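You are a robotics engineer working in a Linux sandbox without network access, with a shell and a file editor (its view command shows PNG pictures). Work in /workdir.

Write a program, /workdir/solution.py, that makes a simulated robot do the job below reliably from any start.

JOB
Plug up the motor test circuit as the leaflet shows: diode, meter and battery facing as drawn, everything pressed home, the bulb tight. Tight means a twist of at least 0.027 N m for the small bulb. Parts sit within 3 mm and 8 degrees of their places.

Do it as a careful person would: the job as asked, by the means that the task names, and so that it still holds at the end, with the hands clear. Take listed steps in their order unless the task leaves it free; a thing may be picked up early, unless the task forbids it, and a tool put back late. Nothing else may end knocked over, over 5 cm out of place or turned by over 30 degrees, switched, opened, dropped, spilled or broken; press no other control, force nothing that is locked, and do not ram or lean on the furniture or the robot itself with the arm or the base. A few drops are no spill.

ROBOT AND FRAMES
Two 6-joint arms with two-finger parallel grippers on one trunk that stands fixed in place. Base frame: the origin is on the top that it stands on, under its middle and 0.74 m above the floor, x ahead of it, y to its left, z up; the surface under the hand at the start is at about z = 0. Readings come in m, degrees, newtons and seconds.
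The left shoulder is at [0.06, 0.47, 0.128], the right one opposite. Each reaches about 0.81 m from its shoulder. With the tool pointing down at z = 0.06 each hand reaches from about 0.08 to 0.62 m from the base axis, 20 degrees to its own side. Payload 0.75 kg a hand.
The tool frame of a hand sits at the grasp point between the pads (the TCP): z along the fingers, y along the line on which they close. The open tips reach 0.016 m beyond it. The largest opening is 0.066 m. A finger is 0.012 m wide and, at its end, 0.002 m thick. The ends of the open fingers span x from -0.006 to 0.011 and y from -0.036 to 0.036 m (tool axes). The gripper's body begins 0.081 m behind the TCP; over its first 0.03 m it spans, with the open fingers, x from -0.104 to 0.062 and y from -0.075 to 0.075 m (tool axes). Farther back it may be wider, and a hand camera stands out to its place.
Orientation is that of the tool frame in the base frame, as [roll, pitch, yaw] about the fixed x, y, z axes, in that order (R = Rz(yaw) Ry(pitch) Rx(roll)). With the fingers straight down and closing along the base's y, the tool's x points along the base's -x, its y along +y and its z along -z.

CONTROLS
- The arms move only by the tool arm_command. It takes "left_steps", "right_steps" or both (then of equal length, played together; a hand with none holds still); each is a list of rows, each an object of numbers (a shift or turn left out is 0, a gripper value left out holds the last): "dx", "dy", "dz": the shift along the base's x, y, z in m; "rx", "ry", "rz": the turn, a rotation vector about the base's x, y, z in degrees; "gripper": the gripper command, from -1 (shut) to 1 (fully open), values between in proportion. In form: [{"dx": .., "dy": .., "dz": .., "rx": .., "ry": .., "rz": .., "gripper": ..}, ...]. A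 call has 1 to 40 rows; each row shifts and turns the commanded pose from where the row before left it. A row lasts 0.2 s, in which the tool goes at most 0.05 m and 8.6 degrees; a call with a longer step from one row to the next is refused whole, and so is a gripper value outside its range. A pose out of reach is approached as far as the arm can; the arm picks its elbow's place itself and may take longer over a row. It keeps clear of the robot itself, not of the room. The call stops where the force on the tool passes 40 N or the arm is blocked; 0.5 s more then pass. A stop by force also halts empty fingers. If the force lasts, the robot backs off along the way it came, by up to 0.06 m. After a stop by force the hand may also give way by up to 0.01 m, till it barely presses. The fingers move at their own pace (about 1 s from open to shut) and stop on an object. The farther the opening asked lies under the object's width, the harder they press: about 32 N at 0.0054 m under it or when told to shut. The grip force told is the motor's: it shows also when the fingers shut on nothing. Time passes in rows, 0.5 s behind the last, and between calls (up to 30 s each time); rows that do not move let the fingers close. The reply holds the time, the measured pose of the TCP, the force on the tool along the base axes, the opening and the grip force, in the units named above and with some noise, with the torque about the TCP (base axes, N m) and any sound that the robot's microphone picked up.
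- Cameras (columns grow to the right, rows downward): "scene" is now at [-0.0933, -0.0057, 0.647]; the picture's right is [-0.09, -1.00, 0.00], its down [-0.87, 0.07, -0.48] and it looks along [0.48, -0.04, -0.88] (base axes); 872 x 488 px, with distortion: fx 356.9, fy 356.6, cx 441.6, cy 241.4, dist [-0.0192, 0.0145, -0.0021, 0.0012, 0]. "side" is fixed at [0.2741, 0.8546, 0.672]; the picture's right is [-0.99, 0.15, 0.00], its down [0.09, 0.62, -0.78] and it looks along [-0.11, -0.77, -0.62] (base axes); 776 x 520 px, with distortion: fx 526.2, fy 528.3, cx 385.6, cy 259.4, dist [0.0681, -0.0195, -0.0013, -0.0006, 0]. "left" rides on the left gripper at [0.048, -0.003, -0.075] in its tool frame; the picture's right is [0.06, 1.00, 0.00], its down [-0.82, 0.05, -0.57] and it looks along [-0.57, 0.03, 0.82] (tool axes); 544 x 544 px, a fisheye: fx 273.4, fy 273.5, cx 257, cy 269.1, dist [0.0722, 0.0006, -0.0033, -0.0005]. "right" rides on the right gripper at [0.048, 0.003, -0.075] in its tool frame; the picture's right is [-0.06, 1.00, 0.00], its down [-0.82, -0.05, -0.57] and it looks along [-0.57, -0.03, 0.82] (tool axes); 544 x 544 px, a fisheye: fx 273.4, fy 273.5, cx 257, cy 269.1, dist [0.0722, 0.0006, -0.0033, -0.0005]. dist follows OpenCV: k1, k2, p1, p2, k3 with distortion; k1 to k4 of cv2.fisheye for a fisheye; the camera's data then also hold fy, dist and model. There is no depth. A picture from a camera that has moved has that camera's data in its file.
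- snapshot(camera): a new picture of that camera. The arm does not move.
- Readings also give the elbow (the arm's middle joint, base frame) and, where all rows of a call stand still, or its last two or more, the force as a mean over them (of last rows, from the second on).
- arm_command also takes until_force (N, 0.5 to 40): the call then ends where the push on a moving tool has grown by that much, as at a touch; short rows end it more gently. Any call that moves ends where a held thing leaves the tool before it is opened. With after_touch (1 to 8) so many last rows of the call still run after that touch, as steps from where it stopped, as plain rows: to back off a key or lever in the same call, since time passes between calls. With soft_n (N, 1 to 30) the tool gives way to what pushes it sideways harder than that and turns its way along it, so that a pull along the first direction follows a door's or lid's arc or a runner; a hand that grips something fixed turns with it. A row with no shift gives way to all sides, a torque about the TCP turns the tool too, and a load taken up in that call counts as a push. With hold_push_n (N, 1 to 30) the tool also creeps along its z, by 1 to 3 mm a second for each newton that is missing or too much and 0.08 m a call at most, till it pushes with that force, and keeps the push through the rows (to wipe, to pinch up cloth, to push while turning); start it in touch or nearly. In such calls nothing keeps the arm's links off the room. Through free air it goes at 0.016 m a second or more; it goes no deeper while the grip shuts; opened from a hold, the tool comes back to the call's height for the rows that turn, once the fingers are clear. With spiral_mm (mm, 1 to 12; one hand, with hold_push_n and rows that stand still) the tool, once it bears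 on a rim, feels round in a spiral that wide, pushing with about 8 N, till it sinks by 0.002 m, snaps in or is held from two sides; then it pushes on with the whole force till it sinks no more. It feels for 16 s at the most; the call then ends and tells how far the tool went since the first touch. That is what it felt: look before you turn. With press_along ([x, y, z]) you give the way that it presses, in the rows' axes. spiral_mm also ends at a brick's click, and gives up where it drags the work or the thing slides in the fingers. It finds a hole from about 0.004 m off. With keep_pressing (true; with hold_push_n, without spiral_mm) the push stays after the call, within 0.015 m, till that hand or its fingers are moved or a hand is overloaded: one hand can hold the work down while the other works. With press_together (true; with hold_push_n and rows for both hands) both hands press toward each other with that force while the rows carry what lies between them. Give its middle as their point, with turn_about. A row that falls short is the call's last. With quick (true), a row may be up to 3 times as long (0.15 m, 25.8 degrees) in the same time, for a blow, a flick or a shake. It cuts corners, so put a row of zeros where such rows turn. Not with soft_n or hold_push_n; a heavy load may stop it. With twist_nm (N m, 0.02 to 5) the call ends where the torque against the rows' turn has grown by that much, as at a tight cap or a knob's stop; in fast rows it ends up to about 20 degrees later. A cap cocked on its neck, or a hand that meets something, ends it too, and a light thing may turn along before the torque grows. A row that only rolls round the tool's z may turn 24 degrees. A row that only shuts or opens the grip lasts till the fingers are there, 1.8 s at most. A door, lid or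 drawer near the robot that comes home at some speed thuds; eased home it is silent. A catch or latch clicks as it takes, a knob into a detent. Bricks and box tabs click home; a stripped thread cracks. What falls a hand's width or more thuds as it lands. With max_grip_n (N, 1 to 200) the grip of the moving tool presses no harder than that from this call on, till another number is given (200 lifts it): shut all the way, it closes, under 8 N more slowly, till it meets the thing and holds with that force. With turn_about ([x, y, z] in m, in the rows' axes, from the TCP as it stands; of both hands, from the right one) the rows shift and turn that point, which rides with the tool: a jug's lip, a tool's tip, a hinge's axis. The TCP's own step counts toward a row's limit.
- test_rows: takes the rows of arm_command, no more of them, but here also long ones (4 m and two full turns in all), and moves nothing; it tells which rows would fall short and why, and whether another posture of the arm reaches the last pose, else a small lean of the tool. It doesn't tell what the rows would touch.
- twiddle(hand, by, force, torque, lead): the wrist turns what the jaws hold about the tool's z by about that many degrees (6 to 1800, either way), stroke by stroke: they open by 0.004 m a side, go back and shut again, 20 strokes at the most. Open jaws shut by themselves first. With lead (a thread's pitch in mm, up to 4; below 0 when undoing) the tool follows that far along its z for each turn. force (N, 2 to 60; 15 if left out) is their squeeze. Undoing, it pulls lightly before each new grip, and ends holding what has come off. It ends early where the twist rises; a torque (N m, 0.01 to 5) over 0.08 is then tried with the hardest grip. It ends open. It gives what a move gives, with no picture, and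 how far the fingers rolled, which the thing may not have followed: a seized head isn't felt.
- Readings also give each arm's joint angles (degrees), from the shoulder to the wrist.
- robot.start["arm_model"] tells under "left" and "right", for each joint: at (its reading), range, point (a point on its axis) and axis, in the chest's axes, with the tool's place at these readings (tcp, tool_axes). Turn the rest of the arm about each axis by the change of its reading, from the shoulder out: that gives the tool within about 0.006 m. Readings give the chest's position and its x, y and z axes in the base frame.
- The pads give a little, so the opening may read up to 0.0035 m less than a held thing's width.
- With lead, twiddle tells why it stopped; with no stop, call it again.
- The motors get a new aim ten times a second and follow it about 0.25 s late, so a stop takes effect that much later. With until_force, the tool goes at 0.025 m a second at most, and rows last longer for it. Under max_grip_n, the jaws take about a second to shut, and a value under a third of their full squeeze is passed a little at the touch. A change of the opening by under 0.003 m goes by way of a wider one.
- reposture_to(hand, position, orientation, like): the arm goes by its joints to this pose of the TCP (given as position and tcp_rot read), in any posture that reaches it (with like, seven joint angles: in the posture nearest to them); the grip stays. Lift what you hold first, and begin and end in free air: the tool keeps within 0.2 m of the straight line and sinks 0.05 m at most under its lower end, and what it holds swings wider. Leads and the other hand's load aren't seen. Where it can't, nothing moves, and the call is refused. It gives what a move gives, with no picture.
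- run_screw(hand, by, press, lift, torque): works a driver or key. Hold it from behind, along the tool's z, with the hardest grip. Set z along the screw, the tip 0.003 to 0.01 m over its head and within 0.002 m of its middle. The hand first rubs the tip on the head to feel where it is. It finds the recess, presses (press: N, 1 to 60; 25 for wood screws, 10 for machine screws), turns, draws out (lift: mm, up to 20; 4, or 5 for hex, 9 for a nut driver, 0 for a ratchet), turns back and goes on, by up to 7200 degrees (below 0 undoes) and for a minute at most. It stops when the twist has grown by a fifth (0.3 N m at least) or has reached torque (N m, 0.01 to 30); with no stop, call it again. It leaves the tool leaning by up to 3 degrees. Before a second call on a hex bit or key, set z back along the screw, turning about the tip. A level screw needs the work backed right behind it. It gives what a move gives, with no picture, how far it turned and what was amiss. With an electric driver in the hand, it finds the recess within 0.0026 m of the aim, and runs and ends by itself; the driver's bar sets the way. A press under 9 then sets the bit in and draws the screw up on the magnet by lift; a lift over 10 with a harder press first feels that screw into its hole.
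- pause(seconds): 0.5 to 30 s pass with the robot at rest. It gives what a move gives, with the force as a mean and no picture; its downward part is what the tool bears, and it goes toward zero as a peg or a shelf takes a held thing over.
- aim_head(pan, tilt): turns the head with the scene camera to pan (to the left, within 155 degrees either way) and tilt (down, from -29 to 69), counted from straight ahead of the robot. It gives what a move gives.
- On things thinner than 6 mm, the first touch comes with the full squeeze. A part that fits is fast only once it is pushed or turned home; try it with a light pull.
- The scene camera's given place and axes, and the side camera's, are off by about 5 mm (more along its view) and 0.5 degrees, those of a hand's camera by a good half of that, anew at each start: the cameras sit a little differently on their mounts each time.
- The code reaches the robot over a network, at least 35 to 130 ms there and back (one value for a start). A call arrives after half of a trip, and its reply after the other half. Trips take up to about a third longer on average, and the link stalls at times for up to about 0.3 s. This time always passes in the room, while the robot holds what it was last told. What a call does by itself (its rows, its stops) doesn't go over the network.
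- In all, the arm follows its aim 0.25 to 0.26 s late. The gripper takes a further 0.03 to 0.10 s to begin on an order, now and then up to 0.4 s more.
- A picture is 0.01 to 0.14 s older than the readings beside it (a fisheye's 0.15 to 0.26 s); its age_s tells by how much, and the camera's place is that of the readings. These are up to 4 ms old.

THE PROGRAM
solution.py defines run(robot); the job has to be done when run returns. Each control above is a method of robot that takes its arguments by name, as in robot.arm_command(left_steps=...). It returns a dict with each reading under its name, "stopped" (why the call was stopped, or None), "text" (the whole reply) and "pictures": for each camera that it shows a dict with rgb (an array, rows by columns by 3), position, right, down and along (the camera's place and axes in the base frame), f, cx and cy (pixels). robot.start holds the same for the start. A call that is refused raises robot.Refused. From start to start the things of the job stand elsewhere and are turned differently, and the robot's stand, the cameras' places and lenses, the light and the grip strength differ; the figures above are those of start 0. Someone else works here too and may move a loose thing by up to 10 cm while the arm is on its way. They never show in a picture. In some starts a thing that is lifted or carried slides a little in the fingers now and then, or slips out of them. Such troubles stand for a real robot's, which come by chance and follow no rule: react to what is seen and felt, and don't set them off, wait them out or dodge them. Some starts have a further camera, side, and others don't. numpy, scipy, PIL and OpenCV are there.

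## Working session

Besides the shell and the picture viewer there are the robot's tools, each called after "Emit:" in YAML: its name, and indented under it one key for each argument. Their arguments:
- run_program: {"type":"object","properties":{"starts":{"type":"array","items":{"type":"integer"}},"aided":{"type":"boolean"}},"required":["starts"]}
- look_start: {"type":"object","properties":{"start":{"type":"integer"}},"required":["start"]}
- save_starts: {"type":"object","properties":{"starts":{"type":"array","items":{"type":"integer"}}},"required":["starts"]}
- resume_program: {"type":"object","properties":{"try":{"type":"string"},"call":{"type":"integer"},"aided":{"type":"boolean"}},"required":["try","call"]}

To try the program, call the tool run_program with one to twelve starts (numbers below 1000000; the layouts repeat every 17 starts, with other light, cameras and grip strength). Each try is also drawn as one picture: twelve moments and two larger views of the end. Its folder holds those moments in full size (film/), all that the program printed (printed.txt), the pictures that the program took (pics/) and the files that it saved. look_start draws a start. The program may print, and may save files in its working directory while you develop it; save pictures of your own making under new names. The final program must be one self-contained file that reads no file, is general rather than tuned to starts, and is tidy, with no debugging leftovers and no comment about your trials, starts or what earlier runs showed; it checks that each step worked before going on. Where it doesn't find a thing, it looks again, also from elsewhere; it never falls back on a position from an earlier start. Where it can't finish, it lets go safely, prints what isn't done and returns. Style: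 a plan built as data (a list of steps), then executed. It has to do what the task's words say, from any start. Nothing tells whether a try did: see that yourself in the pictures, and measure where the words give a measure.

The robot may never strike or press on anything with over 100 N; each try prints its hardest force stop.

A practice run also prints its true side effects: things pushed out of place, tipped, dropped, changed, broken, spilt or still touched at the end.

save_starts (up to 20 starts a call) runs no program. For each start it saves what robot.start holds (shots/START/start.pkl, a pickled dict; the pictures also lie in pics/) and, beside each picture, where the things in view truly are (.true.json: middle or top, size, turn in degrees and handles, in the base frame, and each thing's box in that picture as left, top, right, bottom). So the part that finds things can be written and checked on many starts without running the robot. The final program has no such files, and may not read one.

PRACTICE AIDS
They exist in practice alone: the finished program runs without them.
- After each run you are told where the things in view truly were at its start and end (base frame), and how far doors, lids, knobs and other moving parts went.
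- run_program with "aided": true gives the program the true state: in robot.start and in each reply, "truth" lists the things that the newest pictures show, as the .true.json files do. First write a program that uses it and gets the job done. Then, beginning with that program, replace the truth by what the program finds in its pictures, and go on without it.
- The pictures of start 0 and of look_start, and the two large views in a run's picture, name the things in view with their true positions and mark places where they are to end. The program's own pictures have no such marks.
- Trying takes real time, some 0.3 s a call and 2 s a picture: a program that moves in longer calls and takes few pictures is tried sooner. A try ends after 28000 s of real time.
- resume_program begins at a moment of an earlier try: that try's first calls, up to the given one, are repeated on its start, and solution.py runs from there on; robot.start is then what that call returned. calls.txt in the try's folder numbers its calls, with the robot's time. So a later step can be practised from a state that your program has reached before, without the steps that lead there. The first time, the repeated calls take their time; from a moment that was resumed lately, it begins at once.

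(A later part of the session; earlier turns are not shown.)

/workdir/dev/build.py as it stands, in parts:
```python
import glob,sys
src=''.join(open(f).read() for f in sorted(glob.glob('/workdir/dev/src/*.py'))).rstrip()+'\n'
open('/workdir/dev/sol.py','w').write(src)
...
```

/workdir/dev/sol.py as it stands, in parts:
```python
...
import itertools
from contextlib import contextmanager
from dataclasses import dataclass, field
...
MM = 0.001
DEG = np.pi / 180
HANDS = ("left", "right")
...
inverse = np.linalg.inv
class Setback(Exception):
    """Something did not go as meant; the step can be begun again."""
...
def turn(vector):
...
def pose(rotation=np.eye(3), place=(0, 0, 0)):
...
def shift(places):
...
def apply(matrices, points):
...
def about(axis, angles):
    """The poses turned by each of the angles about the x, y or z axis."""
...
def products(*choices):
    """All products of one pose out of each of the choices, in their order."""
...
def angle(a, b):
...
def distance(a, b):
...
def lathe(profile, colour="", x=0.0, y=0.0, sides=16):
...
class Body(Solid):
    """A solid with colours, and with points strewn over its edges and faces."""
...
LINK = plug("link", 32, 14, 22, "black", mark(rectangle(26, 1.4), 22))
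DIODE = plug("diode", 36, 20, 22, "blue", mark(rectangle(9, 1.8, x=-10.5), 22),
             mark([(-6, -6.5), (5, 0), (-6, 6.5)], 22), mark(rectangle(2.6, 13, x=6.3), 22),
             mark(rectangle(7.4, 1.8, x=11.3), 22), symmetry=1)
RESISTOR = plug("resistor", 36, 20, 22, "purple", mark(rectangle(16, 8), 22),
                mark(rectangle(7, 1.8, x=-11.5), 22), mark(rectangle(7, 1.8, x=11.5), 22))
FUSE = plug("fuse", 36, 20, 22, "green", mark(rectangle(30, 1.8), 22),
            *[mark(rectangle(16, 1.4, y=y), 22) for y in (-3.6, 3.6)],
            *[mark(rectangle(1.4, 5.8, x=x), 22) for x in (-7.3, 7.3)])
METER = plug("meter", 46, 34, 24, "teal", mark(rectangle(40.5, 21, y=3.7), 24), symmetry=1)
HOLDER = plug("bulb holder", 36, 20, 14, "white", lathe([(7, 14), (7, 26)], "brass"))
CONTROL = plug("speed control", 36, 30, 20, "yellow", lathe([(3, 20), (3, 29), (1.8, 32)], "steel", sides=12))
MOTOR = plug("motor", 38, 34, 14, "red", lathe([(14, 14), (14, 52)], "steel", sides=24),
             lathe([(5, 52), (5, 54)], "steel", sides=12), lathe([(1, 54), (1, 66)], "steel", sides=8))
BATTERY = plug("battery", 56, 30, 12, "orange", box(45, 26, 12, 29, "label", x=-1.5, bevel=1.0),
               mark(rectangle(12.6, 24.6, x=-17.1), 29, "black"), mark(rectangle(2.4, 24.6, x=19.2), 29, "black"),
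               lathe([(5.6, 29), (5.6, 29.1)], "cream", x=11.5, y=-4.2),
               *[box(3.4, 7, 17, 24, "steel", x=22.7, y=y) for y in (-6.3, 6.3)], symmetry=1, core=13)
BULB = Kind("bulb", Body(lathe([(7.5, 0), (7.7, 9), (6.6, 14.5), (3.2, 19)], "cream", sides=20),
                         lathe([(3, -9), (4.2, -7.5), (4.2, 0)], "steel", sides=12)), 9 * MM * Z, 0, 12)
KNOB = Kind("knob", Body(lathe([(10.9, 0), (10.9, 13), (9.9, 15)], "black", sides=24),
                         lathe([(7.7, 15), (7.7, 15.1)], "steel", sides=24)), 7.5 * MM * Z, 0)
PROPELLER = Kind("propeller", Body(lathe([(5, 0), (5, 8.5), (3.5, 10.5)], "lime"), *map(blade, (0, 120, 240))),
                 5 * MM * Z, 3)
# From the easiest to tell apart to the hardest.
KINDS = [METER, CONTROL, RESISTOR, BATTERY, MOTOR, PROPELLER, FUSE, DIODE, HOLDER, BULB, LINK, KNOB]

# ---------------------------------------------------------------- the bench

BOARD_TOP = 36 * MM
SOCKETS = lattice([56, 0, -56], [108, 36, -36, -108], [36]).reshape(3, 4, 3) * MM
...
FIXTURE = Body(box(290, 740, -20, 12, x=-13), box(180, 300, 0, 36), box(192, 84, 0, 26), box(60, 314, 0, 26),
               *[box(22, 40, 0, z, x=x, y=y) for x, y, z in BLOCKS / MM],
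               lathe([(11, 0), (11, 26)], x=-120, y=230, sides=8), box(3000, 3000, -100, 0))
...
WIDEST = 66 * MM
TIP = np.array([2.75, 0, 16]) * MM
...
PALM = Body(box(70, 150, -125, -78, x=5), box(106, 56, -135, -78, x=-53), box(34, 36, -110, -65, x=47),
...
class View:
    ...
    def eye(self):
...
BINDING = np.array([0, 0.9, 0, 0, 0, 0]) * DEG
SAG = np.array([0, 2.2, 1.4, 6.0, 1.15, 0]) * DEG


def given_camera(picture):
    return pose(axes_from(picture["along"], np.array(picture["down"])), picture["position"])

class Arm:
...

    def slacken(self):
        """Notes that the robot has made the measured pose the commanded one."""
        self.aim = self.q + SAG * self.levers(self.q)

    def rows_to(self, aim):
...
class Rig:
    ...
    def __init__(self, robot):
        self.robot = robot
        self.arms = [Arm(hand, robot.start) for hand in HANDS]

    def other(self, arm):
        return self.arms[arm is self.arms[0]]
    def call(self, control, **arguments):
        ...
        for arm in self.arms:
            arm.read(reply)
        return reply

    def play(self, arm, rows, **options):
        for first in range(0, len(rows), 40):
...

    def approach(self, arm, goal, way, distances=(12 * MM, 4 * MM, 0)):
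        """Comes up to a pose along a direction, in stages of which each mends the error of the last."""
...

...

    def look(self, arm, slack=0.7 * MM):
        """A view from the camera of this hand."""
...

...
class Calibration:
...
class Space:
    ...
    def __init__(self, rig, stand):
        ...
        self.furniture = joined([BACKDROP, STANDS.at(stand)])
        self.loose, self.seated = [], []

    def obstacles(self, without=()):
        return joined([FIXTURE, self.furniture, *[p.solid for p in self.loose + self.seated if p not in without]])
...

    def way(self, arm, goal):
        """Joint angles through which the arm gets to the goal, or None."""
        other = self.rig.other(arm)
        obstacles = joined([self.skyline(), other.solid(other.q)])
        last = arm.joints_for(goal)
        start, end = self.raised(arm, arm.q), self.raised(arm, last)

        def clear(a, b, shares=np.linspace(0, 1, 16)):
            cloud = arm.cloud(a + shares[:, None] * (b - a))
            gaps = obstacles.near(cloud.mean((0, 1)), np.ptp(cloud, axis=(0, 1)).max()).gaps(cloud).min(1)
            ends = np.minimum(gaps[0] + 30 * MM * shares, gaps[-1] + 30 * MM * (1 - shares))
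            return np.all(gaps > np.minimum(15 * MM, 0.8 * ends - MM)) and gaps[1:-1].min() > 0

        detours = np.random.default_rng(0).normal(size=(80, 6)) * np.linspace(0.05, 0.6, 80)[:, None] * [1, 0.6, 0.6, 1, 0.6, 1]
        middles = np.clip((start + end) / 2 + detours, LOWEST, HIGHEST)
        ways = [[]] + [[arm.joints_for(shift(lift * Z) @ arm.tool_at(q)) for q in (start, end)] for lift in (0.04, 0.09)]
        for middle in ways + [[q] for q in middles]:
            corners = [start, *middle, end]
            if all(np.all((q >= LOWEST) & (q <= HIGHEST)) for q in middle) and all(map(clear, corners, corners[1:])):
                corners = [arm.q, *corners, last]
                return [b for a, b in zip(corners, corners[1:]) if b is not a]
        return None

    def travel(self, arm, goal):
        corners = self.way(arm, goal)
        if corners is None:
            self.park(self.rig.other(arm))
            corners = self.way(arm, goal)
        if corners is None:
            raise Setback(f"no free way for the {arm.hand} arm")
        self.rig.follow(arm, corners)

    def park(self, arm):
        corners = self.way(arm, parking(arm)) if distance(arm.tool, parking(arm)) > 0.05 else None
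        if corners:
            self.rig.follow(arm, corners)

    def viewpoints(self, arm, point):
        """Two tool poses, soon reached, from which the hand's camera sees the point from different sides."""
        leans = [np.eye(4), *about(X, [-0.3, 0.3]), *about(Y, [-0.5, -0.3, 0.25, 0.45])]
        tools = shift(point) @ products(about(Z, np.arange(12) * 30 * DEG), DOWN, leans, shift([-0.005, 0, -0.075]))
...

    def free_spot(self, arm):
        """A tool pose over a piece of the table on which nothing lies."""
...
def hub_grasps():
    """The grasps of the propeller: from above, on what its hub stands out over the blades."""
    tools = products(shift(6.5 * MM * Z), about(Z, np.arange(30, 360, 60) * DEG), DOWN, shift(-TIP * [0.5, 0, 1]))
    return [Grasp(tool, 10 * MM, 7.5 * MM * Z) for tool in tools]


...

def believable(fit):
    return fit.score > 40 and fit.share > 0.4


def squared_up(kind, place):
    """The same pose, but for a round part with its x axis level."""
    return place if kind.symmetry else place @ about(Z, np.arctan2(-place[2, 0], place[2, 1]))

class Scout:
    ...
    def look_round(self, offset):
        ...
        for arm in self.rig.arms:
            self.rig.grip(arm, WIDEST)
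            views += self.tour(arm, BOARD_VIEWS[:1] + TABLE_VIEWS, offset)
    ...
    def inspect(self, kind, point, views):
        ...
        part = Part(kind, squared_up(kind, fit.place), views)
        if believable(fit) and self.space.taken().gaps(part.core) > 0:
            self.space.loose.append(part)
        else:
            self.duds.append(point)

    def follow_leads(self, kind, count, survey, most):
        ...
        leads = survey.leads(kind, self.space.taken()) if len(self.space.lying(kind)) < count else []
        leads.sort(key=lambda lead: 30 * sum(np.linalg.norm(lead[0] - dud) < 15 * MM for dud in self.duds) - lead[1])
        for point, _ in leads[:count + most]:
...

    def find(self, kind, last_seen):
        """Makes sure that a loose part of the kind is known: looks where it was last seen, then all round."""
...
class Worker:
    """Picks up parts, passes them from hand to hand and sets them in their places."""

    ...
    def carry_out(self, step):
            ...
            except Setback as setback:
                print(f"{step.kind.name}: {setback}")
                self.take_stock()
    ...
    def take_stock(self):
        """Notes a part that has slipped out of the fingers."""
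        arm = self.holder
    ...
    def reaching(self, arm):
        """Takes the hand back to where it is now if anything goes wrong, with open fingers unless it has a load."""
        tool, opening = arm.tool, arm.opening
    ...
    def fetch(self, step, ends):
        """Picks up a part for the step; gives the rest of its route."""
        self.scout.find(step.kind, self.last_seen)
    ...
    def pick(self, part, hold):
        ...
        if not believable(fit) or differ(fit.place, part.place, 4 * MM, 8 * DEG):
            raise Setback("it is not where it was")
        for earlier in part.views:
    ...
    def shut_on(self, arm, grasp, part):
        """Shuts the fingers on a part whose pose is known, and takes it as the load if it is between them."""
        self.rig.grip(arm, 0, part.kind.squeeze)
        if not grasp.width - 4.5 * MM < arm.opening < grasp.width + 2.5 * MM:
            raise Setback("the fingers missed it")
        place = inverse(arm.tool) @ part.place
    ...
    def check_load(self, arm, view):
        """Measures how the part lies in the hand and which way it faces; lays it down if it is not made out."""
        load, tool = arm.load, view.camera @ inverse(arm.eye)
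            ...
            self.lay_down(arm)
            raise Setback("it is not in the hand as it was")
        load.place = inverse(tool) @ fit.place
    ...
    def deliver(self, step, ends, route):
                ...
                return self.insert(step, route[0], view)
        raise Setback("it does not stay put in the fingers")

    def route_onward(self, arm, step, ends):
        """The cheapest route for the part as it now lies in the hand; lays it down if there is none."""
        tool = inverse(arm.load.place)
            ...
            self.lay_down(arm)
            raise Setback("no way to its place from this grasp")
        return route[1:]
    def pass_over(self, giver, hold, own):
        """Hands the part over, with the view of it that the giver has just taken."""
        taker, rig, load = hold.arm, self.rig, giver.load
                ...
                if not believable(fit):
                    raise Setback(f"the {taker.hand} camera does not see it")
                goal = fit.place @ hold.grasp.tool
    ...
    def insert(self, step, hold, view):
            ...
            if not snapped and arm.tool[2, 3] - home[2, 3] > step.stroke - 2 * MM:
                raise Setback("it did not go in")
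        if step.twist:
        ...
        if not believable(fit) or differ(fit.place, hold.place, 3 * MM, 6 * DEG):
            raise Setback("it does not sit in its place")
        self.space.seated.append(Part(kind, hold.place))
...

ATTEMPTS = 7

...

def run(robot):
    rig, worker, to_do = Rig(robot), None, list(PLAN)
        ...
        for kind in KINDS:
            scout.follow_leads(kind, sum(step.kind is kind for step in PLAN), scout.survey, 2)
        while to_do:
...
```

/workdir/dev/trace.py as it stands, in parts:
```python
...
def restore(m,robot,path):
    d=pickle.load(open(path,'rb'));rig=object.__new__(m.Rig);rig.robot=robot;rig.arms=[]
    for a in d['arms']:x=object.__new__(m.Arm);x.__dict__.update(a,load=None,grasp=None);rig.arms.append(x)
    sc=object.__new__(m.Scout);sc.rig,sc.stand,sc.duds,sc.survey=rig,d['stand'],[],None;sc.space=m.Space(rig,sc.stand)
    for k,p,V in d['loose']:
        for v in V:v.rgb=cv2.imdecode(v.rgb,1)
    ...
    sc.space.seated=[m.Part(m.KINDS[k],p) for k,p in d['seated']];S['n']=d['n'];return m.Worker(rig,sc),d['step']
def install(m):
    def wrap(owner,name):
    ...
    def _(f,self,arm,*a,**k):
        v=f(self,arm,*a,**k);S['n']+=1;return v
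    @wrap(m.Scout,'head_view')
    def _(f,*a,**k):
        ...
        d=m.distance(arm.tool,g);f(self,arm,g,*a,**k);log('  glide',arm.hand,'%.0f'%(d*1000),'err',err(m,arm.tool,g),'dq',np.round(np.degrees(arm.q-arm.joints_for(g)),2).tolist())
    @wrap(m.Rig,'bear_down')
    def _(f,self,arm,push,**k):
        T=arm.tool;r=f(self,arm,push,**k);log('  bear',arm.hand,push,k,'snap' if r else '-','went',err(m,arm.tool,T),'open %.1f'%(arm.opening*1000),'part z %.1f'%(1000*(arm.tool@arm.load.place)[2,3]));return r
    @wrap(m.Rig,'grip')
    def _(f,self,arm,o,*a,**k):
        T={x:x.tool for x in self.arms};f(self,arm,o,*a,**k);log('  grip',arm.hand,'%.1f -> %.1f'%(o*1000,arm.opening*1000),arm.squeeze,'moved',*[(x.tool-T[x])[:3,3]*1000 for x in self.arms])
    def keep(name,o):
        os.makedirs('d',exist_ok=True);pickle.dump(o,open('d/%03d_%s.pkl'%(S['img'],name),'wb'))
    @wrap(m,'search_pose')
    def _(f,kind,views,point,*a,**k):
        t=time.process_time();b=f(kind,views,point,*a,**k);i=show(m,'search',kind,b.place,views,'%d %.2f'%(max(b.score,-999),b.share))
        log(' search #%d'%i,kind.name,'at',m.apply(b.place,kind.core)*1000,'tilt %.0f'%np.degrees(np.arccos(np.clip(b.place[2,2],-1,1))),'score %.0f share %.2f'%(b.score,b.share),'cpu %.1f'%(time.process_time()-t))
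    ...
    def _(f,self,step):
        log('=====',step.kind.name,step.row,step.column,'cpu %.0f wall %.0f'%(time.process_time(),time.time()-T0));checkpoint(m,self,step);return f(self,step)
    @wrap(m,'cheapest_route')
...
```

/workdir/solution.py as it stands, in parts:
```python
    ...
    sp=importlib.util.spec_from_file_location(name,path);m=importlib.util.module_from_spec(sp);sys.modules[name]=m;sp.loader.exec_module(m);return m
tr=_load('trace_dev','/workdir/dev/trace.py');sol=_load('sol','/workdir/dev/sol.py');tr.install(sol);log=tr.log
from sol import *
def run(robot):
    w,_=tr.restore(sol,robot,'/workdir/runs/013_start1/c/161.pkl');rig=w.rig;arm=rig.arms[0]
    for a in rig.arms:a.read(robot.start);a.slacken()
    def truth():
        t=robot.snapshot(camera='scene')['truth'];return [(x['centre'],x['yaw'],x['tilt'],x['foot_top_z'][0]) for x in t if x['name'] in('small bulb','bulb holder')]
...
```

```bash
cd /workdir/dev; cp -r src src_old2; python3 - <<'E'
import re
def sub(f,a,b):
    s=open('src/'+f).read();assert s.count(a)==1,(f,a,s.count(a));open('src/'+f,'w').write(s.replace(a,b))
# parts
sub('30_parts.py','''Body(lathe([(5, 0), (5, 8.5), (3.5, 10.5)], "lime"), *map(blade, (0, 120, 240))),
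                 5 * MM * Z, 3)''','''Body(lathe([(6, 0), (6, 6), (5, 8.5), (3.5, 10.5)], "lime"), *map(blade, (0, 120, 240))),
                 5 * MM * Z, 3)''')
sub('30_parts.py','''9 * MM * Z, 0, 12)''','''9 * MM * Z, 0, 18)''')
sub('30_parts.py','''HOLDER, BULB, LINK, KNOB]
''','''HOLDER, BULB, LINK, KNOB]
# Where both fingertips can press on a part: how far apart, and how high up.
SHOULDERS = {LINK: (14, 22), DIODE: (16, 22), RESISTOR: (16, 22), FUSE: (16, 22), METER: (22, 24), HOLDER: (24, 14),
             CONTROL: (24, 20), MOTOR: (17, 52), BATTERY: (22, 29), KNOB: (8, 15), PROPELLER: (0, 10.5)}
''')
# arm
sub('50_arm.py','''    def slacken(self):
        """Notes that the robot has made the measured pose the commanded one."""
        self.aim = self.q + SAG * self.levers(self.q)
''','''    def slacken(self, rise=0.0):
        """Notes that the robot has made the measured pose the commanded one, and then given way upward."""
        self.aim = self.solve(shift(rise * Z) @ self.links(self.q)[2]) + SAG * self.levers(self.q)
''')
sub('50_arm.py','''        self.arms = [Arm(hand, robot.start) for hand in HANDS]
''','''        self.arms = [Arm(hand, robot.start) for hand in HANDS]
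        self.snaps = 0
''')
sub('50_arm.py','''            arm.read(reply)
        return reply
''','''            arm.read(reply)
        self.snaps += "snap" in reply.get("heard", "")
        return reply
''')
s=open('src/50_arm.py').read()
a=s.index('    def approach(');b=s.index('    def look(')
s=s[:a]+'''    def approach(self, arm, goal, way, distances=(12 * MM, 4 * MM, 0), within=1.1 * MM):
        """Comes up to a pose along a direction, in stages of which each mends the error of the last."""
        for short in distances:
            self.glide(arm, shift(-short * way) @ goal, 10 * MM)
        for _ in range(3):
            if distance(arm.tool, shift(-distances[-1] * way) @ goal) > within:
                self.glide(arm, shift(-distances[-1] * way) @ goal)

    def bear_down(self, arm, push, rows=({"dx": 0},) * 12, **options):
        """Plays the rows while the tool is lowered until it pushes with this force."""
        reply = self.call("arm_command", **{arm.hand + "_steps": list(rows)}, hold_push_n=push,
                          press_along=[0, 0, -1], **options)
        arm.slacken(GIVE if reply["stopped"] else 0)
        return reply

    def wind(self, arm, twist):
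        """Rolls the wrist clockwise to its end; tells how far it got and whether the twist stopped it."""
        start = arm.side * arm.q[5]
        count = int((FULL_ROLL - start) / (10 * DEG))
        row = dict(zip(("rx", "ry", "rz"), (10 * arm.command(arm.aim)[:3, 2]).tolist()))
        reply = self.bear_down(arm, 1.5, [row] * count + [{"dx": 0}], twist_nm=twist)
        return arm.side * arm.q[5] - start, "torque" in (reply["stopped"] or "")

    def spread(self, arm, opening):
        self.play(arm, [{"gripper": float(np.clip(2 * opening / WIDEST - 1, -1, 1))}])

    def shut(self, arm, force):
        """Takes the strain off the joints, so that the hand will not creep, and shuts the fingers."""
        self.play(arm, arm.rows_to(arm.q) + [{"gripper": -1}], max_grip_n=force)

'''+s[b:]
s=s.replace('''SAG = np.array([0, 2.2, 1.4, 6.0, 1.15, 0]) * DEG
''','''SAG = np.array([0, 2.2, 1.4, 6.0, 1.15, 0]) * DEG
# How far the robot eases the command off after a push.
GIVE = 7 * MM
FULL_ROLL = 162 * DEG
''')
open('src/50_arm.py','w').write(s)
# space
s=open('src/60_space.py').read()
a=s.index('    def way(');b=s.index('    def viewpoints(')
s=s[:a]+'''    def way(self, arm, goal):
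        """Joint angles through which the arm gets to the goal, or None."""
        other = self.rig.other(arm)
        hazards = ((self.skyline(), 15 * MM), (other.solid(other.q), 45 * MM))
        last = arm.joints_for(goal)
        start, end = self.raised(arm, arm.q), self.raised(arm, last)

        def pinch(corners):
            """By how much a way lacks the berth due to the hazards; less is due near its ends."""
            cloud = arm.cloud(np.vstack([np.linspace(a, b, 14) for a, b in zip(corners, corners[1:])]))
            gone = np.r_[0, np.cumsum(np.linalg.norm(np.diff(cloud, axis=0), axis=-1).max(1))]
            lack = 0
            for solid, berth in hazards:
                gaps = np.array([solid.near(points.mean(0), 0.45).gaps(points).min() for points in cloud])
                ends = np.minimum(gaps[0] + 0.1 * gone, gaps[-1] + 0.1 * (gone[-1] - gone))
                lack = max(lack, np.max(np.minimum(berth, ends - 2 * MM) - gaps) * 15 * MM / berth)
            return lack

        detours = self.dice.normal(size=(60, 6)) * np.linspace(0.05, 0.6, 60)[:, None] * [1, 0.6, 0.6, 1, 0.6, 1]
        middles = [[]] + [[arm.joints_for(shift(lift * Z) @ arm.tool_at(q)) for q in (start, end)] for lift in (0.04, 0.09)]
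        least, best = 7 * MM, None
        for middle in middles + [[q] for q in np.clip((start + end) / 2 + detours, LOWEST, HIGHEST)]:
            if least > 0 and all(np.all((q >= LOWEST) & (q <= HIGHEST)) for q in middle):
                lack = pinch([start, *middle, end])
                if lack < least:
                    least, best = lack, [arm.q, start, *middle, end, last]
        return best and [b for a, b in zip(best, best[1:]) if b is not a]

    def travel(self, arm, goal):
        other = self.rig.other(arm)
        if not other.load and min(arm.side * (other.tool - tool)[1, 3] for tool in (arm.tool, goal)) < 0.3:
            self.park(other)
        corners = self.way(arm, goal)
        if not corners:
            raise Setback(f"no free way for the {arm.hand} arm")
        self.rig.follow(arm, corners)

    def park(self, arm):
        corners = self.way(arm, parking(arm)) if distance(arm.tool, parking(arm)) > 0.05 else None
        if corners:
            self.rig.follow(arm, corners)

'''+s[b:]
a=s.index('    def free_spot(')
s=s[:a]+'''    def free_spot(self, arm, attitude):
        """A pose with this lean of the tool, over a level and empty spot that both arms can reach, and the spot's height."""
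        grid, obstacles = level_grid(-0.06 * X, 0.2, 0.35, 5 * MM), self.obstacles()
        free = [np.array([obstacles.gaps(row + z * MM * Z) > 0 for row in grid]) for z in (6, 16, 26)]
        on_mat = np.array([FIXTURE.gaps(row + 6 * MM * Z) < 0 for row in grid])
        room = np.max([cv2.distanceTransform(np.uint8(floor & free[1] & free[2]), cv2.DIST_L2, 5) * 5 * MM
                       for floor in (free[0], on_mat)], 0)
        grid[..., 2] = 12 * MM * on_mat
        costs = np.linalg.norm(grid - apply(arm.base, 0.19 * X), axis=-1) / 0.15 + np.maximum(55 * MM - room, 0) / (8 * MM)
        best = np.argsort(costs, axis=None)[:60]
        tools = products(shift(grid.reshape(-1, 3)[best] + 0.1 * Z), about(Z, np.arange(8) * 45 * DEG), pose(attitude[:3, :3]))
        lows = shift(-0.08 * Z) @ tools
        costs = np.repeat(costs.ravel()[best], 8) + arm.strain(tools) + arm.strain(lows) \\
            + tightness(self.furniture.gaps(apply(lows, PALM.cloud[::3])).min(1), 10 * MM, 30 * MM)
        return tools[costs.argmin()], tools[costs.argmin(), 2, 3] - 0.1


'''
s=s.replace('''        self.loose, self.seated = [], []
''','''        self.loose, self.seated = [], []
        self.dice = np.random.default_rng(0)
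''')
open('src/60_space.py','w').write(s)
sub('70_grasp.py','''    tools = products(shift(6.5 * MM * Z), about(Z, np.arange(30, 360, 60) * DEG), DOWN, shift(-TIP * [0.5, 0, 1]))
    return [Grasp(tool, 10 * MM, 7.5 * MM * Z) for tool in tools]
''','''    tools = products(shift(6.5 * MM * Z), about(Z, np.arange(30, 360, 60) * DEG), DOWN, shift(-TIP * [0.8, 0, 1]))
    return [Grasp(tool, 11.5 * MM, 7.5 * MM * Z) for tool in tools]


def presses_of(kind):
    """The poses of the tool, given as grasps, in which both fingertips bear on the part's shoulders."""
    span, height = np.multiply(SHOULDERS[kind], MM)
    tools = products(shift(height * Z), about(Z, [np.pi / 2, -np.pi / 2]), DOWN, about(Y, np.arange(-2, 3) * 12 * DEG), shift(-TIP))
    return [Grasp(tool, span, height * Z) for tool in tools]
''')
# scout
sub('75_scout.py','''def believable(fit):
    return fit.score > 40 and fit.share > 0.4
''','''def believable(fit, doubt=0):
    return fit.score > 30 and fit.score + 250 * fit.share > 225 + doubt
''')
sub('75_scout.py','''    """The same pose, but for a round part with its x axis level."""
''','''    """The same pose, but for a round part with its x axis level, and for the propeller with its blades' top side up."""
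    if kind is PROPELLER and place[2, 2] < 0:
        return place @ shift(7.5 * MM * Z) @ about(X, np.pi)
''')
s=open('src/75_scout.py').read().replace('self.rig.grip(arm, WIDEST)','self.rig.spread(arm, WIDEST)')
s=s.replace('''        if believable(fit) and self.space.taken().gaps(part.core) > 0:
            self.space.loose.append(part)
        else:
            self.duds.append(point)
''','''        if believable(fit, self.doubt(part.core)) and self.space.taken().gaps(part.core) > 0:
            self.space.loose.append(part)
        else:
            self.duds.append(point)

    def doubt(self, point):
        """How much speaks against a spot for having let one down before."""
        return 25 * min(sum(np.linalg.norm(point - dud) < 15 * MM for dud in self.duds), 3)
''')
s=s.replace('''30 * sum(np.linalg.norm(lead[0] - dud) < 15 * MM for dud in self.duds) - lead[1]''','''self.doubt(lead[0]) - lead[1]''')
a=s.index('    def find(')
s=s[:a]+'''    def find(self, kind, count, last_seen):
        """Sees to it that so many loose parts of the kind are known: looks where one was last seen, then all round."""
        if len(self.space.lying(kind)) < count and last_seen is not None:
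            point = last_seen * [1, 1, 0] + (max(floors_near(last_seen)) + 12 * MM) * Z
            with suppress(Setback):
                views = self.close_views(point)
                self.inspect(kind, point, views)
                self.follow_leads(kind, count, Survey(views), 0)
        for offset in (0 * Z, [-0.04, 0.03, -0.02], [0.02, -0.05, 0.02]):
            if len(self.space.lying(kind)) < count:
                self.look_round(np.array(offset))
                self.follow_leads(kind, count, self.survey, 3)


'''
open('src/75_scout.py','w').write(s)
sub('10_head.py','import contextmanager','import contextmanager, suppress')
E
cat > src/80_job.py <<'E'
# ---------------------------------------------------------------- handling

HALF_TURN = about(Z, np.pi)


def differ(a, b, most_shift, most_turn):
    return distance(a, b) > most_shift or angle(a, b) > most_turn


class Worker:
    """Picks up parts, passes them from hand to hand and sets them in their places."""

    def __init__(self, rig, scout):
        self.rig, self.scout, self.space = rig, scout, scout.space
        self.astray = None
        self.placed = {}

    @property
    def holder(self):
        return next((arm for arm in self.rig.arms if arm.load), None)

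    def carry_out(self, step):
        for _ in range(ATTEMPTS):
            try:
                return step.action(self, step)
            except Setback as setback:
                print(f"{step.kind.name}: {setback}")
                self.take_stock()
        raise Setback(f"the {step.kind.name} could not be dealt with")

    def take_stock(self):
        """Notes a part that has slipped out of the fingers."""
        arm = self.holder
        if arm and arm.opening < 0.5 * arm.grasp.width:
            self.astray, arm.load = (arm.load.kind, arm.tool[:3, 3]), None

    @contextmanager
    def reaching(self, arm):
        """Takes the hand back to where it is now if anything goes wrong, with open fingers unless it has a load."""
        tool, opening = arm.tool, arm.opening
        try:
            yield
        except Setback:
            self.take_stock()
            if not arm.load:
                self.rig.spread(arm, max(opening, arm.opening + 6 * MM))
            self.rig.glide(arm, tool)
            raise

    def sight_board(self, arm, slack):
        """A view by this hand, put right by the landmarks in it; and the pose that turns bench poses into the arm's own."""
        view = self.rig.look(arm, slack)
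        if view.eye[2] < 0.25:
            view, _, _ = registered(view, (3 * MM, 1.5 * MM), 2 * WOBBLE)
        return view, arm.tool @ arm.eye @ inverse(view.camera)

    # ------------------------------------------------------------ taking

    def fetch(self, step, ends):
        """Picks up a part for the step; gives the rest of its route."""
        near = step.seats[0, :3, 3]
        if self.astray:
            (kind, near), self.astray = self.astray, None
            self.scout.find(kind, len(self.space.lying(kind)) + 1, near)
        self.scout.find(step.kind, 1, None)
        parts = sorted(self.space.lying(step.kind), key=lambda part: np.linalg.norm(part.core - near))
        if not parts:
            raise Setback("it is not to be found")
        for part in parts:
            _, route = cheapest_route(part.kind, self.rig.arms, self.starts(part), ends, self.space.skyline())
            if route:
                self.pick(part, route[0])
                return route[1:]
        self.make_room(parts[0])
        return self.fetch(step, ends) if step not in self.relaid and not self.relaid.add(step) else None

    def starts(self, part):
        return bench_holds(self.rig.arms, grasps_of(part.kind), [part.place], self.space.obstacles([part]))

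    def make_room(self, wanted):
        """Moves the part, or else a neighbour that is in the way of the fingers, to where both arms can get at it."""
        for part in sorted(self.space.loose, key=lambda part: np.linalg.norm(part.core - wanted.core)):
            starts = self.starts(part) if np.linalg.norm(part.core - wanted.core) < 0.07 else None
            if starts:
                self.pick(part, starts[0])
                self.check_load(starts[0].arm, self.rig.look(starts[0].arm, 0.15 * MM))
                return self.lay_down(starts[0].arm, part.place @ inverse(starts[0].arm.load.place))
        self.space.loose.remove(wanted)
        self.astray = wanted.kind, wanted.core

    def pick(self, part, hold):
        arm, rig = hold.arm, self.rig
        self.space.travel(arm, hold.tool @ shift(-45 * MM * Z))
        rig.spread(arm, hold.opening)
        self.space.loose.remove(part)
        self.astray = part.kind, part.core
        view = rig.look(arm, 0.2 * MM)
        firm = firmness(np.eye(4), (3, 3, 0.7), (1, 1, 3))
        fit = refit(part.kind, [view], part.place, firm)
        if not believable(fit, -25) or differ(fit.place, part.place, 4 * MM, 8 * DEG):
            self.scout.duds.append(part.core)
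            raise Setback("it is not where it was")
        for earlier in part.views:
            earlier.slack = 1.2 * MM
        part.place = hold.place = refit(part.kind, [*part.views, view], part.place, firm).place
        with self.reaching(arm):
            rig.approach(arm, hold.tool, hold.tool[:3, 2])
            self.shut_on(arm, hold.grasp, part)
        self.astray = None
        rig.glide(arm, shift(45 * MM * Z) @ arm.tool, 10 * MM)

    def shut_on(self, arm, grasp, part):
        """Shuts the fingers on a part whose pose is known, and takes it as the load if it is between them."""
        self.rig.shut(arm, part.kind.squeeze)
        if not grasp.width - 4.5 * MM < arm.opening < grasp.width + 2.5 * MM:
            raise Setback("the fingers missed it")
        place = inverse(arm.tool) @ part.place
        across = place[:3, :3] @ grasp.tool[:3, 1]
        contact = apply(place, grasp.contact)
        place = shift(contact * [1, 0, 1]) @ pose(turn(np.cross(across, Y))) @ shift(-contact) @ place
        arm.load, arm.grasp = Part(part.kind, place, sureness=part.sureness), grasp

    def check_load(self, arm, view):
        """Measures how the part lies in the hand and which way it faces; lays it down if it is not made out."""
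        load, tool = arm.load, view.camera @ inverse(arm.eye)
        fit = search_grip(load.kind, view, tool, tool @ load.place)
        if load.kind.symmetry == 1:
            other = refit(load.kind, [view], fit.place @ HALF_TURN, firmness(tool, (3, 1, 3), (2, 8, 2)))
            load.sureness += fit.score - other.score
            if load.sureness < 0:
                fit, load.sureness = other, -load.sureness
        if not believable(fit, -25) or abs(arm.opening - arm.grasp.width) > 4.5 * MM:
            self.lay_down(arm)
            raise Setback("it is not in the hand as it was")
        load.place = inverse(tool) @ fit.place

    def lay_down(self, arm, attitude=DOWN):
        """Lays what the hand holds on a free spot, with the tool leaning as in the given pose."""
        self.take_stock()
        if arm.load:
            tool, floor = self.space.free_spot(arm, attitude)
            self.space.travel(arm, tool)
            drop = apply(arm.tool @ arm.load.place, arm.load.kind.body.corners)[:, 2].min() - floor
            self.rig.glide(arm, shift((12 * MM - min(drop, 80 * MM)) * Z) @ arm.tool)
            self.rig.bear_down(arm, 2)
            self.astray = arm.load.kind, arm.tool[:3, 3]
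            self.let_go(arm, arm.opening + 12 * MM)

    def let_go(self, arm, opening, back=55 * MM):
        arm.load = None
        self.rig.spread(arm, opening)
        self.rig.glide(arm, arm.tool @ shift(-back * Z))

    # ------------------------------------------------------------ carrying

    def set_in(self, step):
        """Fetches a part, takes it along its route and sets it in place; plans anew whenever it has slid."""
        ends = step.holds(self.rig.arms, grasps_of(step.kind), self.space)
        route = None if self.holder else self.fetch(step, ends)
        for _ in range(12):
            arm = self.holder
            view, bias = self.sight_board(arm, 0.15 * MM)
            self.check_load(arm, view)
            if not route or differ(inverse(arm.load.place), arm.grasp.tool, 3 * MM, 6 * DEG):
                route = self.route_onward(arm, step, ends)
            lift = step.stroke + 22 * MM if len(route) == 1 else 0
            tool = shift(lift * Z) @ route[0].place @ inverse(arm.load.place)
            if differ(arm.tool, tool, 20 * MM, 8 * DEG):
                self.space.travel(arm, tool)
            elif len(route) > 1:
                self.pass_over(arm, route.pop(0), view)
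            else:
                return self.insert(step, route[0], bias)
        raise Setback("it does not stay put in the fingers")

    def route_onward(self, arm, step, ends):
        """The cheapest route for the part as it now lies in the hand; lays it down if there is none."""
        tool = inverse(arm.load.place)
        arm.grasp = Grasp(tool, arm.grasp.width, apply(tool @ inverse(arm.grasp.tool), arm.grasp.contact))
        start = Hold(arm, arm.grasp, arm.tool @ arm.load.place)
        direct = step.holds([arm], [arm.grasp], self.space) if arm.load.kind is step.kind else []
        for hold in direct:
            hold.cost += 0.1 * np.abs(arm.joints_for(hold.tool) - arm.q).max()
        route = arm.load.kind is step.kind and cheapest_route(step.kind, self.rig.arms, [start], direct + ends, self.space.skyline())[1]
        if not route:
            self.lay_down(arm)
            raise Setback("no way to its place from this grasp")
        return route[1:]

    def pass_over(self, giver, hold, own):
        """Hands the part over, with the view of it that the giver has just taken."""
        taker, rig, load = hold.arm, self.rig, giver.load
        self.space.travel(taker, giver.tool @ load.place @ hold.grasp.tool @ shift(-55 * MM * Z))
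        rig.spread(taker, hold.opening)
        own.slack = 2 * MM
        place = own.camera @ inverse(giver.eye) @ load.place
        with self.reaching(taker):
            for stages, within in (((25 * MM,), 4 * MM), ((10 * MM, 3 * MM, 0), 1.1 * MM)):
                fit = refit(load.kind, [own, rig.look(taker, 0.2 * MM)], place, firmness(place, [2.5] * 3, [1] * 3))
                if not believable(fit, -25):
                    raise Setback(f"the {taker.hand} camera does not see it")
                goal = fit.place @ hold.grasp.tool
                rig.approach(taker, goal, goal[:3, 2], stages, within)
            self.shut_on(taker, hold.grasp, Part(load.kind, fit.place, sureness=load.sureness))
        self.let_go(giver, giver.grasp.width + 2 * PASS_GAPE, 70 * MM)

    # ------------------------------------------------------------ setting in place

    def insert(self, step, hold, bias):
        """Feels the held part into its place, lets it go and checks it; presses it home if it has not snapped in."""
        arm, rig, snaps = hold.arm, self.rig, self.rig.snaps
        home = bias @ hold.place @ inverse(arm.load.place)
        with self.reaching(arm):
            rig.approach(arm, shift((step.stroke + 2 * MM) * Z) @ home, -Z)
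            rig.bear_down(arm, step.push, [{"dx": 0}], spiral_mm=3)
            if rig.snaps == snaps and arm.tool[2, 3] - home[2, 3] > step.stroke - 3.5 * MM:
                raise Setback("it did not go in")
        part = Part(step.kind, hold.place, sureness=arm.load.sureness)
        self.astray = part.kind, part.core
        self.let_go(arm, hold.opening)
        self.check_seat(part, self.sight_board(arm, 0.3 * MM)[0])
        if rig.snaps == snaps and step.kind in SHOULDERS:
            self.press_home(step)

    def check_seat(self, part, view):
        """Notes the part as seated if this view, or else two more, show it in its place and facing the right way."""
        if part in self.space.seated:
            self.space.seated.remove(part)
        self.astray = part.kind, part.core
        firm = firmness(part.place, (1, 1, 3), (3, 3, 3))
        for views in (lambda: [view], lambda: self.scout.close_views(part.core)):
            views = views()
            fit = refit(part.kind, views, part.place, firm)
            lead = fit.score - refit(part.kind, views, fit.place @ HALF_TURN, firm).score if part.kind.symmetry == 1 else 0
            if believable(fit) and lead + min(part.sureness, 20) >= 0 and not differ(fit.place, part.place, 6 * MM, 10 * DEG):
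                self.space.seated.append(part)
                self.astray = None
                return
        raise Setback("it does not sit in its place")

    def seated_for(self, step):
        return next((part for part in self.space.seated
                     if part.kind is step.kind and distance(part.place, step.seats[0]) < 8 * MM), None)

    def press_home(self, step):
        """Presses a seated part down with the fingertips."""
        part = self.seated_for(step)
        hold = bench_holds(self.rig.arms, presses_of(part.kind), [part.place], self.space.obstacles([part]))[0]
        arm = hold.arm
        self.space.travel(arm, shift(45 * MM * Z) @ hold.tool)
        self.rig.spread(arm, hold.grasp.width)
        _, bias = self.sight_board(arm, 0.3 * MM)
        with self.reaching(arm):
            self.rig.approach(arm, shift(7 * MM * Z) @ bias @ hold.tool, -Z, within=2 * MM)
            self.rig.bear_down(arm, 22)
        self.rig.glide(arm, shift(45 * MM * Z) @ arm.tool)

    def screw_tight(self, step):
        """Turns a seated bulb in long strokes until the twist has stopped one, and at once the next from a fresh grip."""
        if not self.seated_for(step):
            self.set_in(next(earlier for earlier in PLAN if earlier.kind is step.kind))
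        part, rig = self.seated_for(step), self.rig
        tool = shift(step.seats[0, :3, 3] + (TIP[2] + 2 * MM) * Z) @ DOWN
        arm = min(rig.arms, key=lambda arm: arm.strain(tool))
        tool = arm.tool_at(np.r_[arm.joints_for(tool)[:5], -arm.side * FULL_ROLL])
        width = np.ptp(part.kind.body.corners[:, 0])
        stopped_before = False
        for _ in range(8):
            self.space.travel(arm, shift(40 * MM * Z) @ tool)
            rig.spread(arm, width + 13 * MM)
            view, bias = self.sight_board(arm, 0.3 * MM)
            self.check_seat(part, view)
            with self.reaching(arm):
                rig.approach(arm, bias @ tool, -Z, (22 * MM, 10 * MM, 3 * MM, 0), 3.5 * MM)
                rig.shut(arm, part.kind.squeeze)
                turned, stopped = rig.wind(arm, step.twist)
            held = abs(arm.opening - width) < 3.5 * MM
            self.let_go(arm, width + 13 * MM, 40 * MM)
            if held and stopped and stopped_before and turned < 60 * DEG:
                return
            stopped_before = stopped
        raise Setback("it does not get tight")


E
python3 - <<'E'
def sub(f,a,b):
    s=open('/workdir/dev/src/'+f).read();assert s.count(a)==1,(f,a,s.count(a));open('/workdir/dev/src/'+f,'w').write(s.replace(a,b))
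sub('80_job.py','''        self.make_room(parts[0])
        return self.fetch(step, ends) if step not in self.relaid and not self.relaid.add(step) else None
''','''        self.make_room(parts[0])
        raise Setback("there was no way to its place from where it lay")
''')
sub('80_job.py','''        self.placed = {}
''','')
s=open('/workdir/dev/src/90_plan.py').read()
a=s.index('ATTEMPTS = 7');b=s.index('def run(')
s=s[:a]+'''ATTEMPTS = 9


@dataclass(eq=False)
class Step:
    """An action on a part over a socket; rows run from far to near and columns from left to right.

    The part ends at the level above the board, facing as given, a stroke below its first touch.
    The push is in newtons and the twist in newton metres.
    """
    action: object
    kind: Kind
    row: int
    column: int
    facing: float = -90 * DEG
    level: float = 0.0
    stroke: float = 13.8 * MM
    push: float = 22
    twist: float = 0.0

    @property
    def seats(self):
        """All the poses in which the part is in its place."""
        count = 12 if self.level else self.kind.symmetry
        return shift(SOCKETS[self.row, self.column] + self.level * Z) @ about(Z, self.facing + np.arange(count) * 2 * np.pi / count)

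    def holds(self, arms, grasps, space):
        return bench_holds(arms, grasps, self.seats, space.obstacles())


SET_IN, SCREW_TIGHT, PRESS_HOME = Worker.set_in, Worker.screw_tight, Worker.press_home
PLAN = [
    Step(SET_IN, LINK, 0, 3),
    Step(SET_IN, LINK, 1, 0),
    Step(SET_IN, LINK, 1, 3),
    Step(SET_IN, LINK, 2, 2),
    Step(SET_IN, DIODE, 0, 2, facing=90 * DEG),
    Step(SET_IN, RESISTOR, 1, 2),
    Step(SET_IN, METER, 0, 0),
    Step(SET_IN, HOLDER, 1, 1),
    Step(SET_IN, BULB, 1, 1, level=30 * MM, stroke=5.5 * MM, push=5),
    Step(SCREW_TIGHT, BULB, 1, 1, level=26 * MM, twist=0.06),
    Step(PRESS_HOME, HOLDER, 1, 1),
    Step(SET_IN, CONTROL, 2, 3),
    Step(SET_IN, FUSE, 2, 1),
    Step(SET_IN, KNOB, 2, 3, level=21 * MM, stroke=11 * MM),
    Step(SET_IN, MOTOR, 0, 1),
    Step(SET_IN, PROPELLER, 0, 1, level=58 * MM, stroke=8 * MM, push=15),
    Step(SET_IN, BATTERY, 2, 0),
]


'''+s[b:]
s=s.replace('sum(step.kind is kind for step in PLAN)','sum(step.kind is kind and step.action is SET_IN for step in PLAN)')
open('/workdir/dev/src/90_plan.py','w').write(s)
# trace
s=open('/workdir/dev/trace.py').read()
a=s.index("    @wrap(m.Rig,'bear_down')");b=s.index("    def keep(")
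s=s[:a]+'''    @wrap(m.Rig,'bear_down')
    def _(f,self,arm,push,*a,**k):
        T=arm.tool;n=self.snaps;r=f(self,arm,push,*a,**k);log('  bear',arm.hand,push,k,'snap' if self.snaps>n else '-','went',err(m,arm.tool,T),'open %.1f'%(arm.opening*1000),'part z %.1f'%(1000*(arm.tool@arm.load.place)[2,3]) if arm.load else 'tool %s'%(arm.tool[:3,3]*1000));return r
    @wrap(m.Rig,'wind')
    def _(f,self,arm,*a,**k):
        r=f(self,arm,*a,**k);log('  wind %.0f'%np.degrees(r[0]),r[1],'Tz',S['reply'][arm.hand+'_wrist_torque'][2]);return r
    for nm in('spread','shut'):
        @wrap(m.Rig,nm)
        def _(f,self,arm,o,nm=nm):
            T={x:x.tool for x in self.arms};f(self,arm,o);log('  '+nm,arm.hand,'%.1f -> %.1f'%(o*(1000 if o<1 else 1),arm.opening*1000),arm.squeeze,'moved',*[(x.tool-T[x])[:3,3]*1000 for x in self.arms])
'''+s[b:]
s=s.replace("        v=f(self,arm,*a,**k);S['n']+=1;return v\n    @wrap(m.Scout","        v=f(self,arm,*a,**k);S['n']+=1;S['view']=v;return v\n    @wrap(m.Scout")
s=s.replace("checkpoint(m,self,step);return f(self,step)","checkpoint(m,self,step);f(self,step);board()")
s=s.replace("log('=====',step.kind.name,","log('=====',step.action.__name__,step.kind.name,")
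s=s.replace("rig.robot=robot;rig.arms=[]","rig.robot=robot;rig.snaps=0;rig.arms=[]")
s=s.replace("    for k,p,V in d['loose']:","    for a in rig.arms:a.read(robot.start)\n    for k,p,V in d['loose']:")
s=s.replace("def install(m):",'''def spy(robot):
    class R:
        start=robot.start;Refused=robot.Refused
        def __getattr__(s,n):return getattr(robot,n)
        def snapshot(s,**k):
            r=robot.snapshot(**k);S['truth']=r.get('truth') or [];return r
    return R()
def board():
    T=S['truth'];B=[t for t in T if 'board' in t['name']]
    if B:
        c=np.array(B[0]['centre']);log(' TRUTH board',B[0]['centre'],B[0]['yaw'],*['%s(%d,%d z%d t%d y%d)'%(t['name'].replace(' plug','').split()[-1],*np.round((np.array(t['centre'])-c)[:2]*1000),round(t['foot_top_z'][0]*1000),t['tilt'],t['yaw']) for t in T if t is not B[0] and np.all(np.abs(np.array(t['centre'])-c)[:2]<[.09,.15])])
def install(m):''')
open('/workdir/dev/trace.py','w').write(s)
E
cat head.txt > full.py; cat >> full.py <<'E'
def run(robot):
    try:sol.run(tr.spy(robot))
    except Exception:log(traceback.format_exc());print(traceback.format_exc()[-500:])
    print('cpu %.0f wall %.0f'%(time.process_time(),time.time()-tr.T0))
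E
cat head.txt > res.tpl; cat >> res.tpl <<'E'
def run(robot):
    try:
        w,i=tr.restore(sol,tr.spy(robot),'/workdir/runs/RUN/c/CALL.pkl')
        for step in sol.PLAN[FIRST:][:COUNT]:w.carry_out(step)
    except Exception:log(traceback.format_exc());print(traceback.format_exc()[-500:])
    print('cpu %.0f wall %.0f'%(time.process_time(),time.time()-tr.T0))
E
cat > res.sh <<'E'
# res.sh RUN CALL COUNT [FIRST]
cd /workdir/dev; python3 build.py; sed "s/RUN/$1/; s/CALL/$(printf %03d $2)/; s/COUNT/$3/; s/FIRST/${4:-i}/" res.tpl > ../solution.py
E
python3 build.py; python3 -m pyflakes sol.py 2>&1 | head; python3 -c "import sol"; sh res.sh 013_start1 161 3 8; tail -8 ../solution.py
```

```text
python3.13: No module named pyflakes
tr=_load('trace_dev','/workdir/dev/trace.py');sol=_load('sol','/workdir/dev/sol.py');tr.install(sol);log=tr.log
from sol import *
def run(robot):
    try:
        w,i=tr.restore(sol,tr.spy(robot),'/workdir/runs/013_start1/c/161.pkl')
        for step in sol.PLAN[8:][:3]:w.carry_out(step)
    except Exception:log(traceback.format_exc());print(traceback.format_exc()[-500:])
    print('cpu %.0f wall %.0f'%(time.process_time(),time.time()-tr.T0))
```

Emit:
resume_program:
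  try: "013_start1"
  call: 161
  aided: true

```text
start 1: the program ran to its end; ended at 450 s after 75 calls; force stops 0; side effects: none; picture: runs/019_start1/film.png
truly, at the start (base frame, m): link plug middle [0.14, 0.347, 0.007], turned 3.0 degrees; current meter middle [0.332, 0.339, 0.019], turned 132.0 degrees; bulb holder middle [0.224, 0.361, 0.01], turned 49.0 degrees; link plug middle [0.234, 0.144, 0.019], turned 59.0 degrees; fuse plug middle [0.208, 0.195, 0.022], turned -72.0 degrees; battery plug middle [0.407, 0.341, 0.022], turned -96.0 degrees; diode plug middle [0.39, -0.467, 0.018], turned 18.0 degrees; link plug middle [0.23, -0.448, 0.018], turned -14.0 degrees; resistor plug middle [0.213, -0.223, 0.022], turned -177.0 degrees; motor plug middle [0.275, -0.345, 0.028], turned -18.0 degrees; link plug middle [0.128, -0.183, 0.019], turned 51.0 degrees; speed control middle [0.458, -0.418, 0.02], turned -106.0 degrees; small bulb middle [0.401, 0.237, 0.026], turned 48.0 degrees; control knob middle [0.148, 0.163, 0.02], turned 121.0 degrees; test propeller middle [0.174, -0.32, 0.027], turned -90.0 degrees; motor test board middle [0.29, -0.05, 0.024], turned -90.0 degrees
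truly, at the end (base frame, m): link plug middle [0.14, 0.347, 0.007], turned 3.0 degrees; current meter middle [0.332, 0.339, 0.019], turned 132.0 degrees; bulb holder middle [0.29, -0.015, 0.042], turned -90.0 degrees; link plug middle [0.234, 0.144, 0.019], turned 59.0 degrees; fuse plug middle [0.208, 0.195, 0.022], turned -72.0 degrees; battery plug middle [0.406, 0.341, 0.021], turned -96.0 degrees; diode plug middle [0.39, -0.467, 0.018], turned 18.0 degrees; link plug middle [0.23, -0.448, 0.018], turned -14.0 degrees; resistor plug middle [0.213, -0.223, 0.022], turned -177.0 degrees; motor plug middle [0.275, -0.345, 0.028], turned -18.0 degrees; link plug middle [0.128, -0.183, 0.019], turned 51.0 degrees; speed control middle [0.458, -0.418, 0.02], turned -106.0 degrees; small bulb middle [0.29, -0.015, 0.066], turned -70.0 degrees; control knob middle [0.148, 0.163, 0.02], turned 121.0 degrees; test propeller middle [0.174, -0.32, 0.027], turned -90.0 degrees; motor test board middle [0.29, -0.051, 0.024], turned -90.0 degrees
cpu 5 wall 594
```

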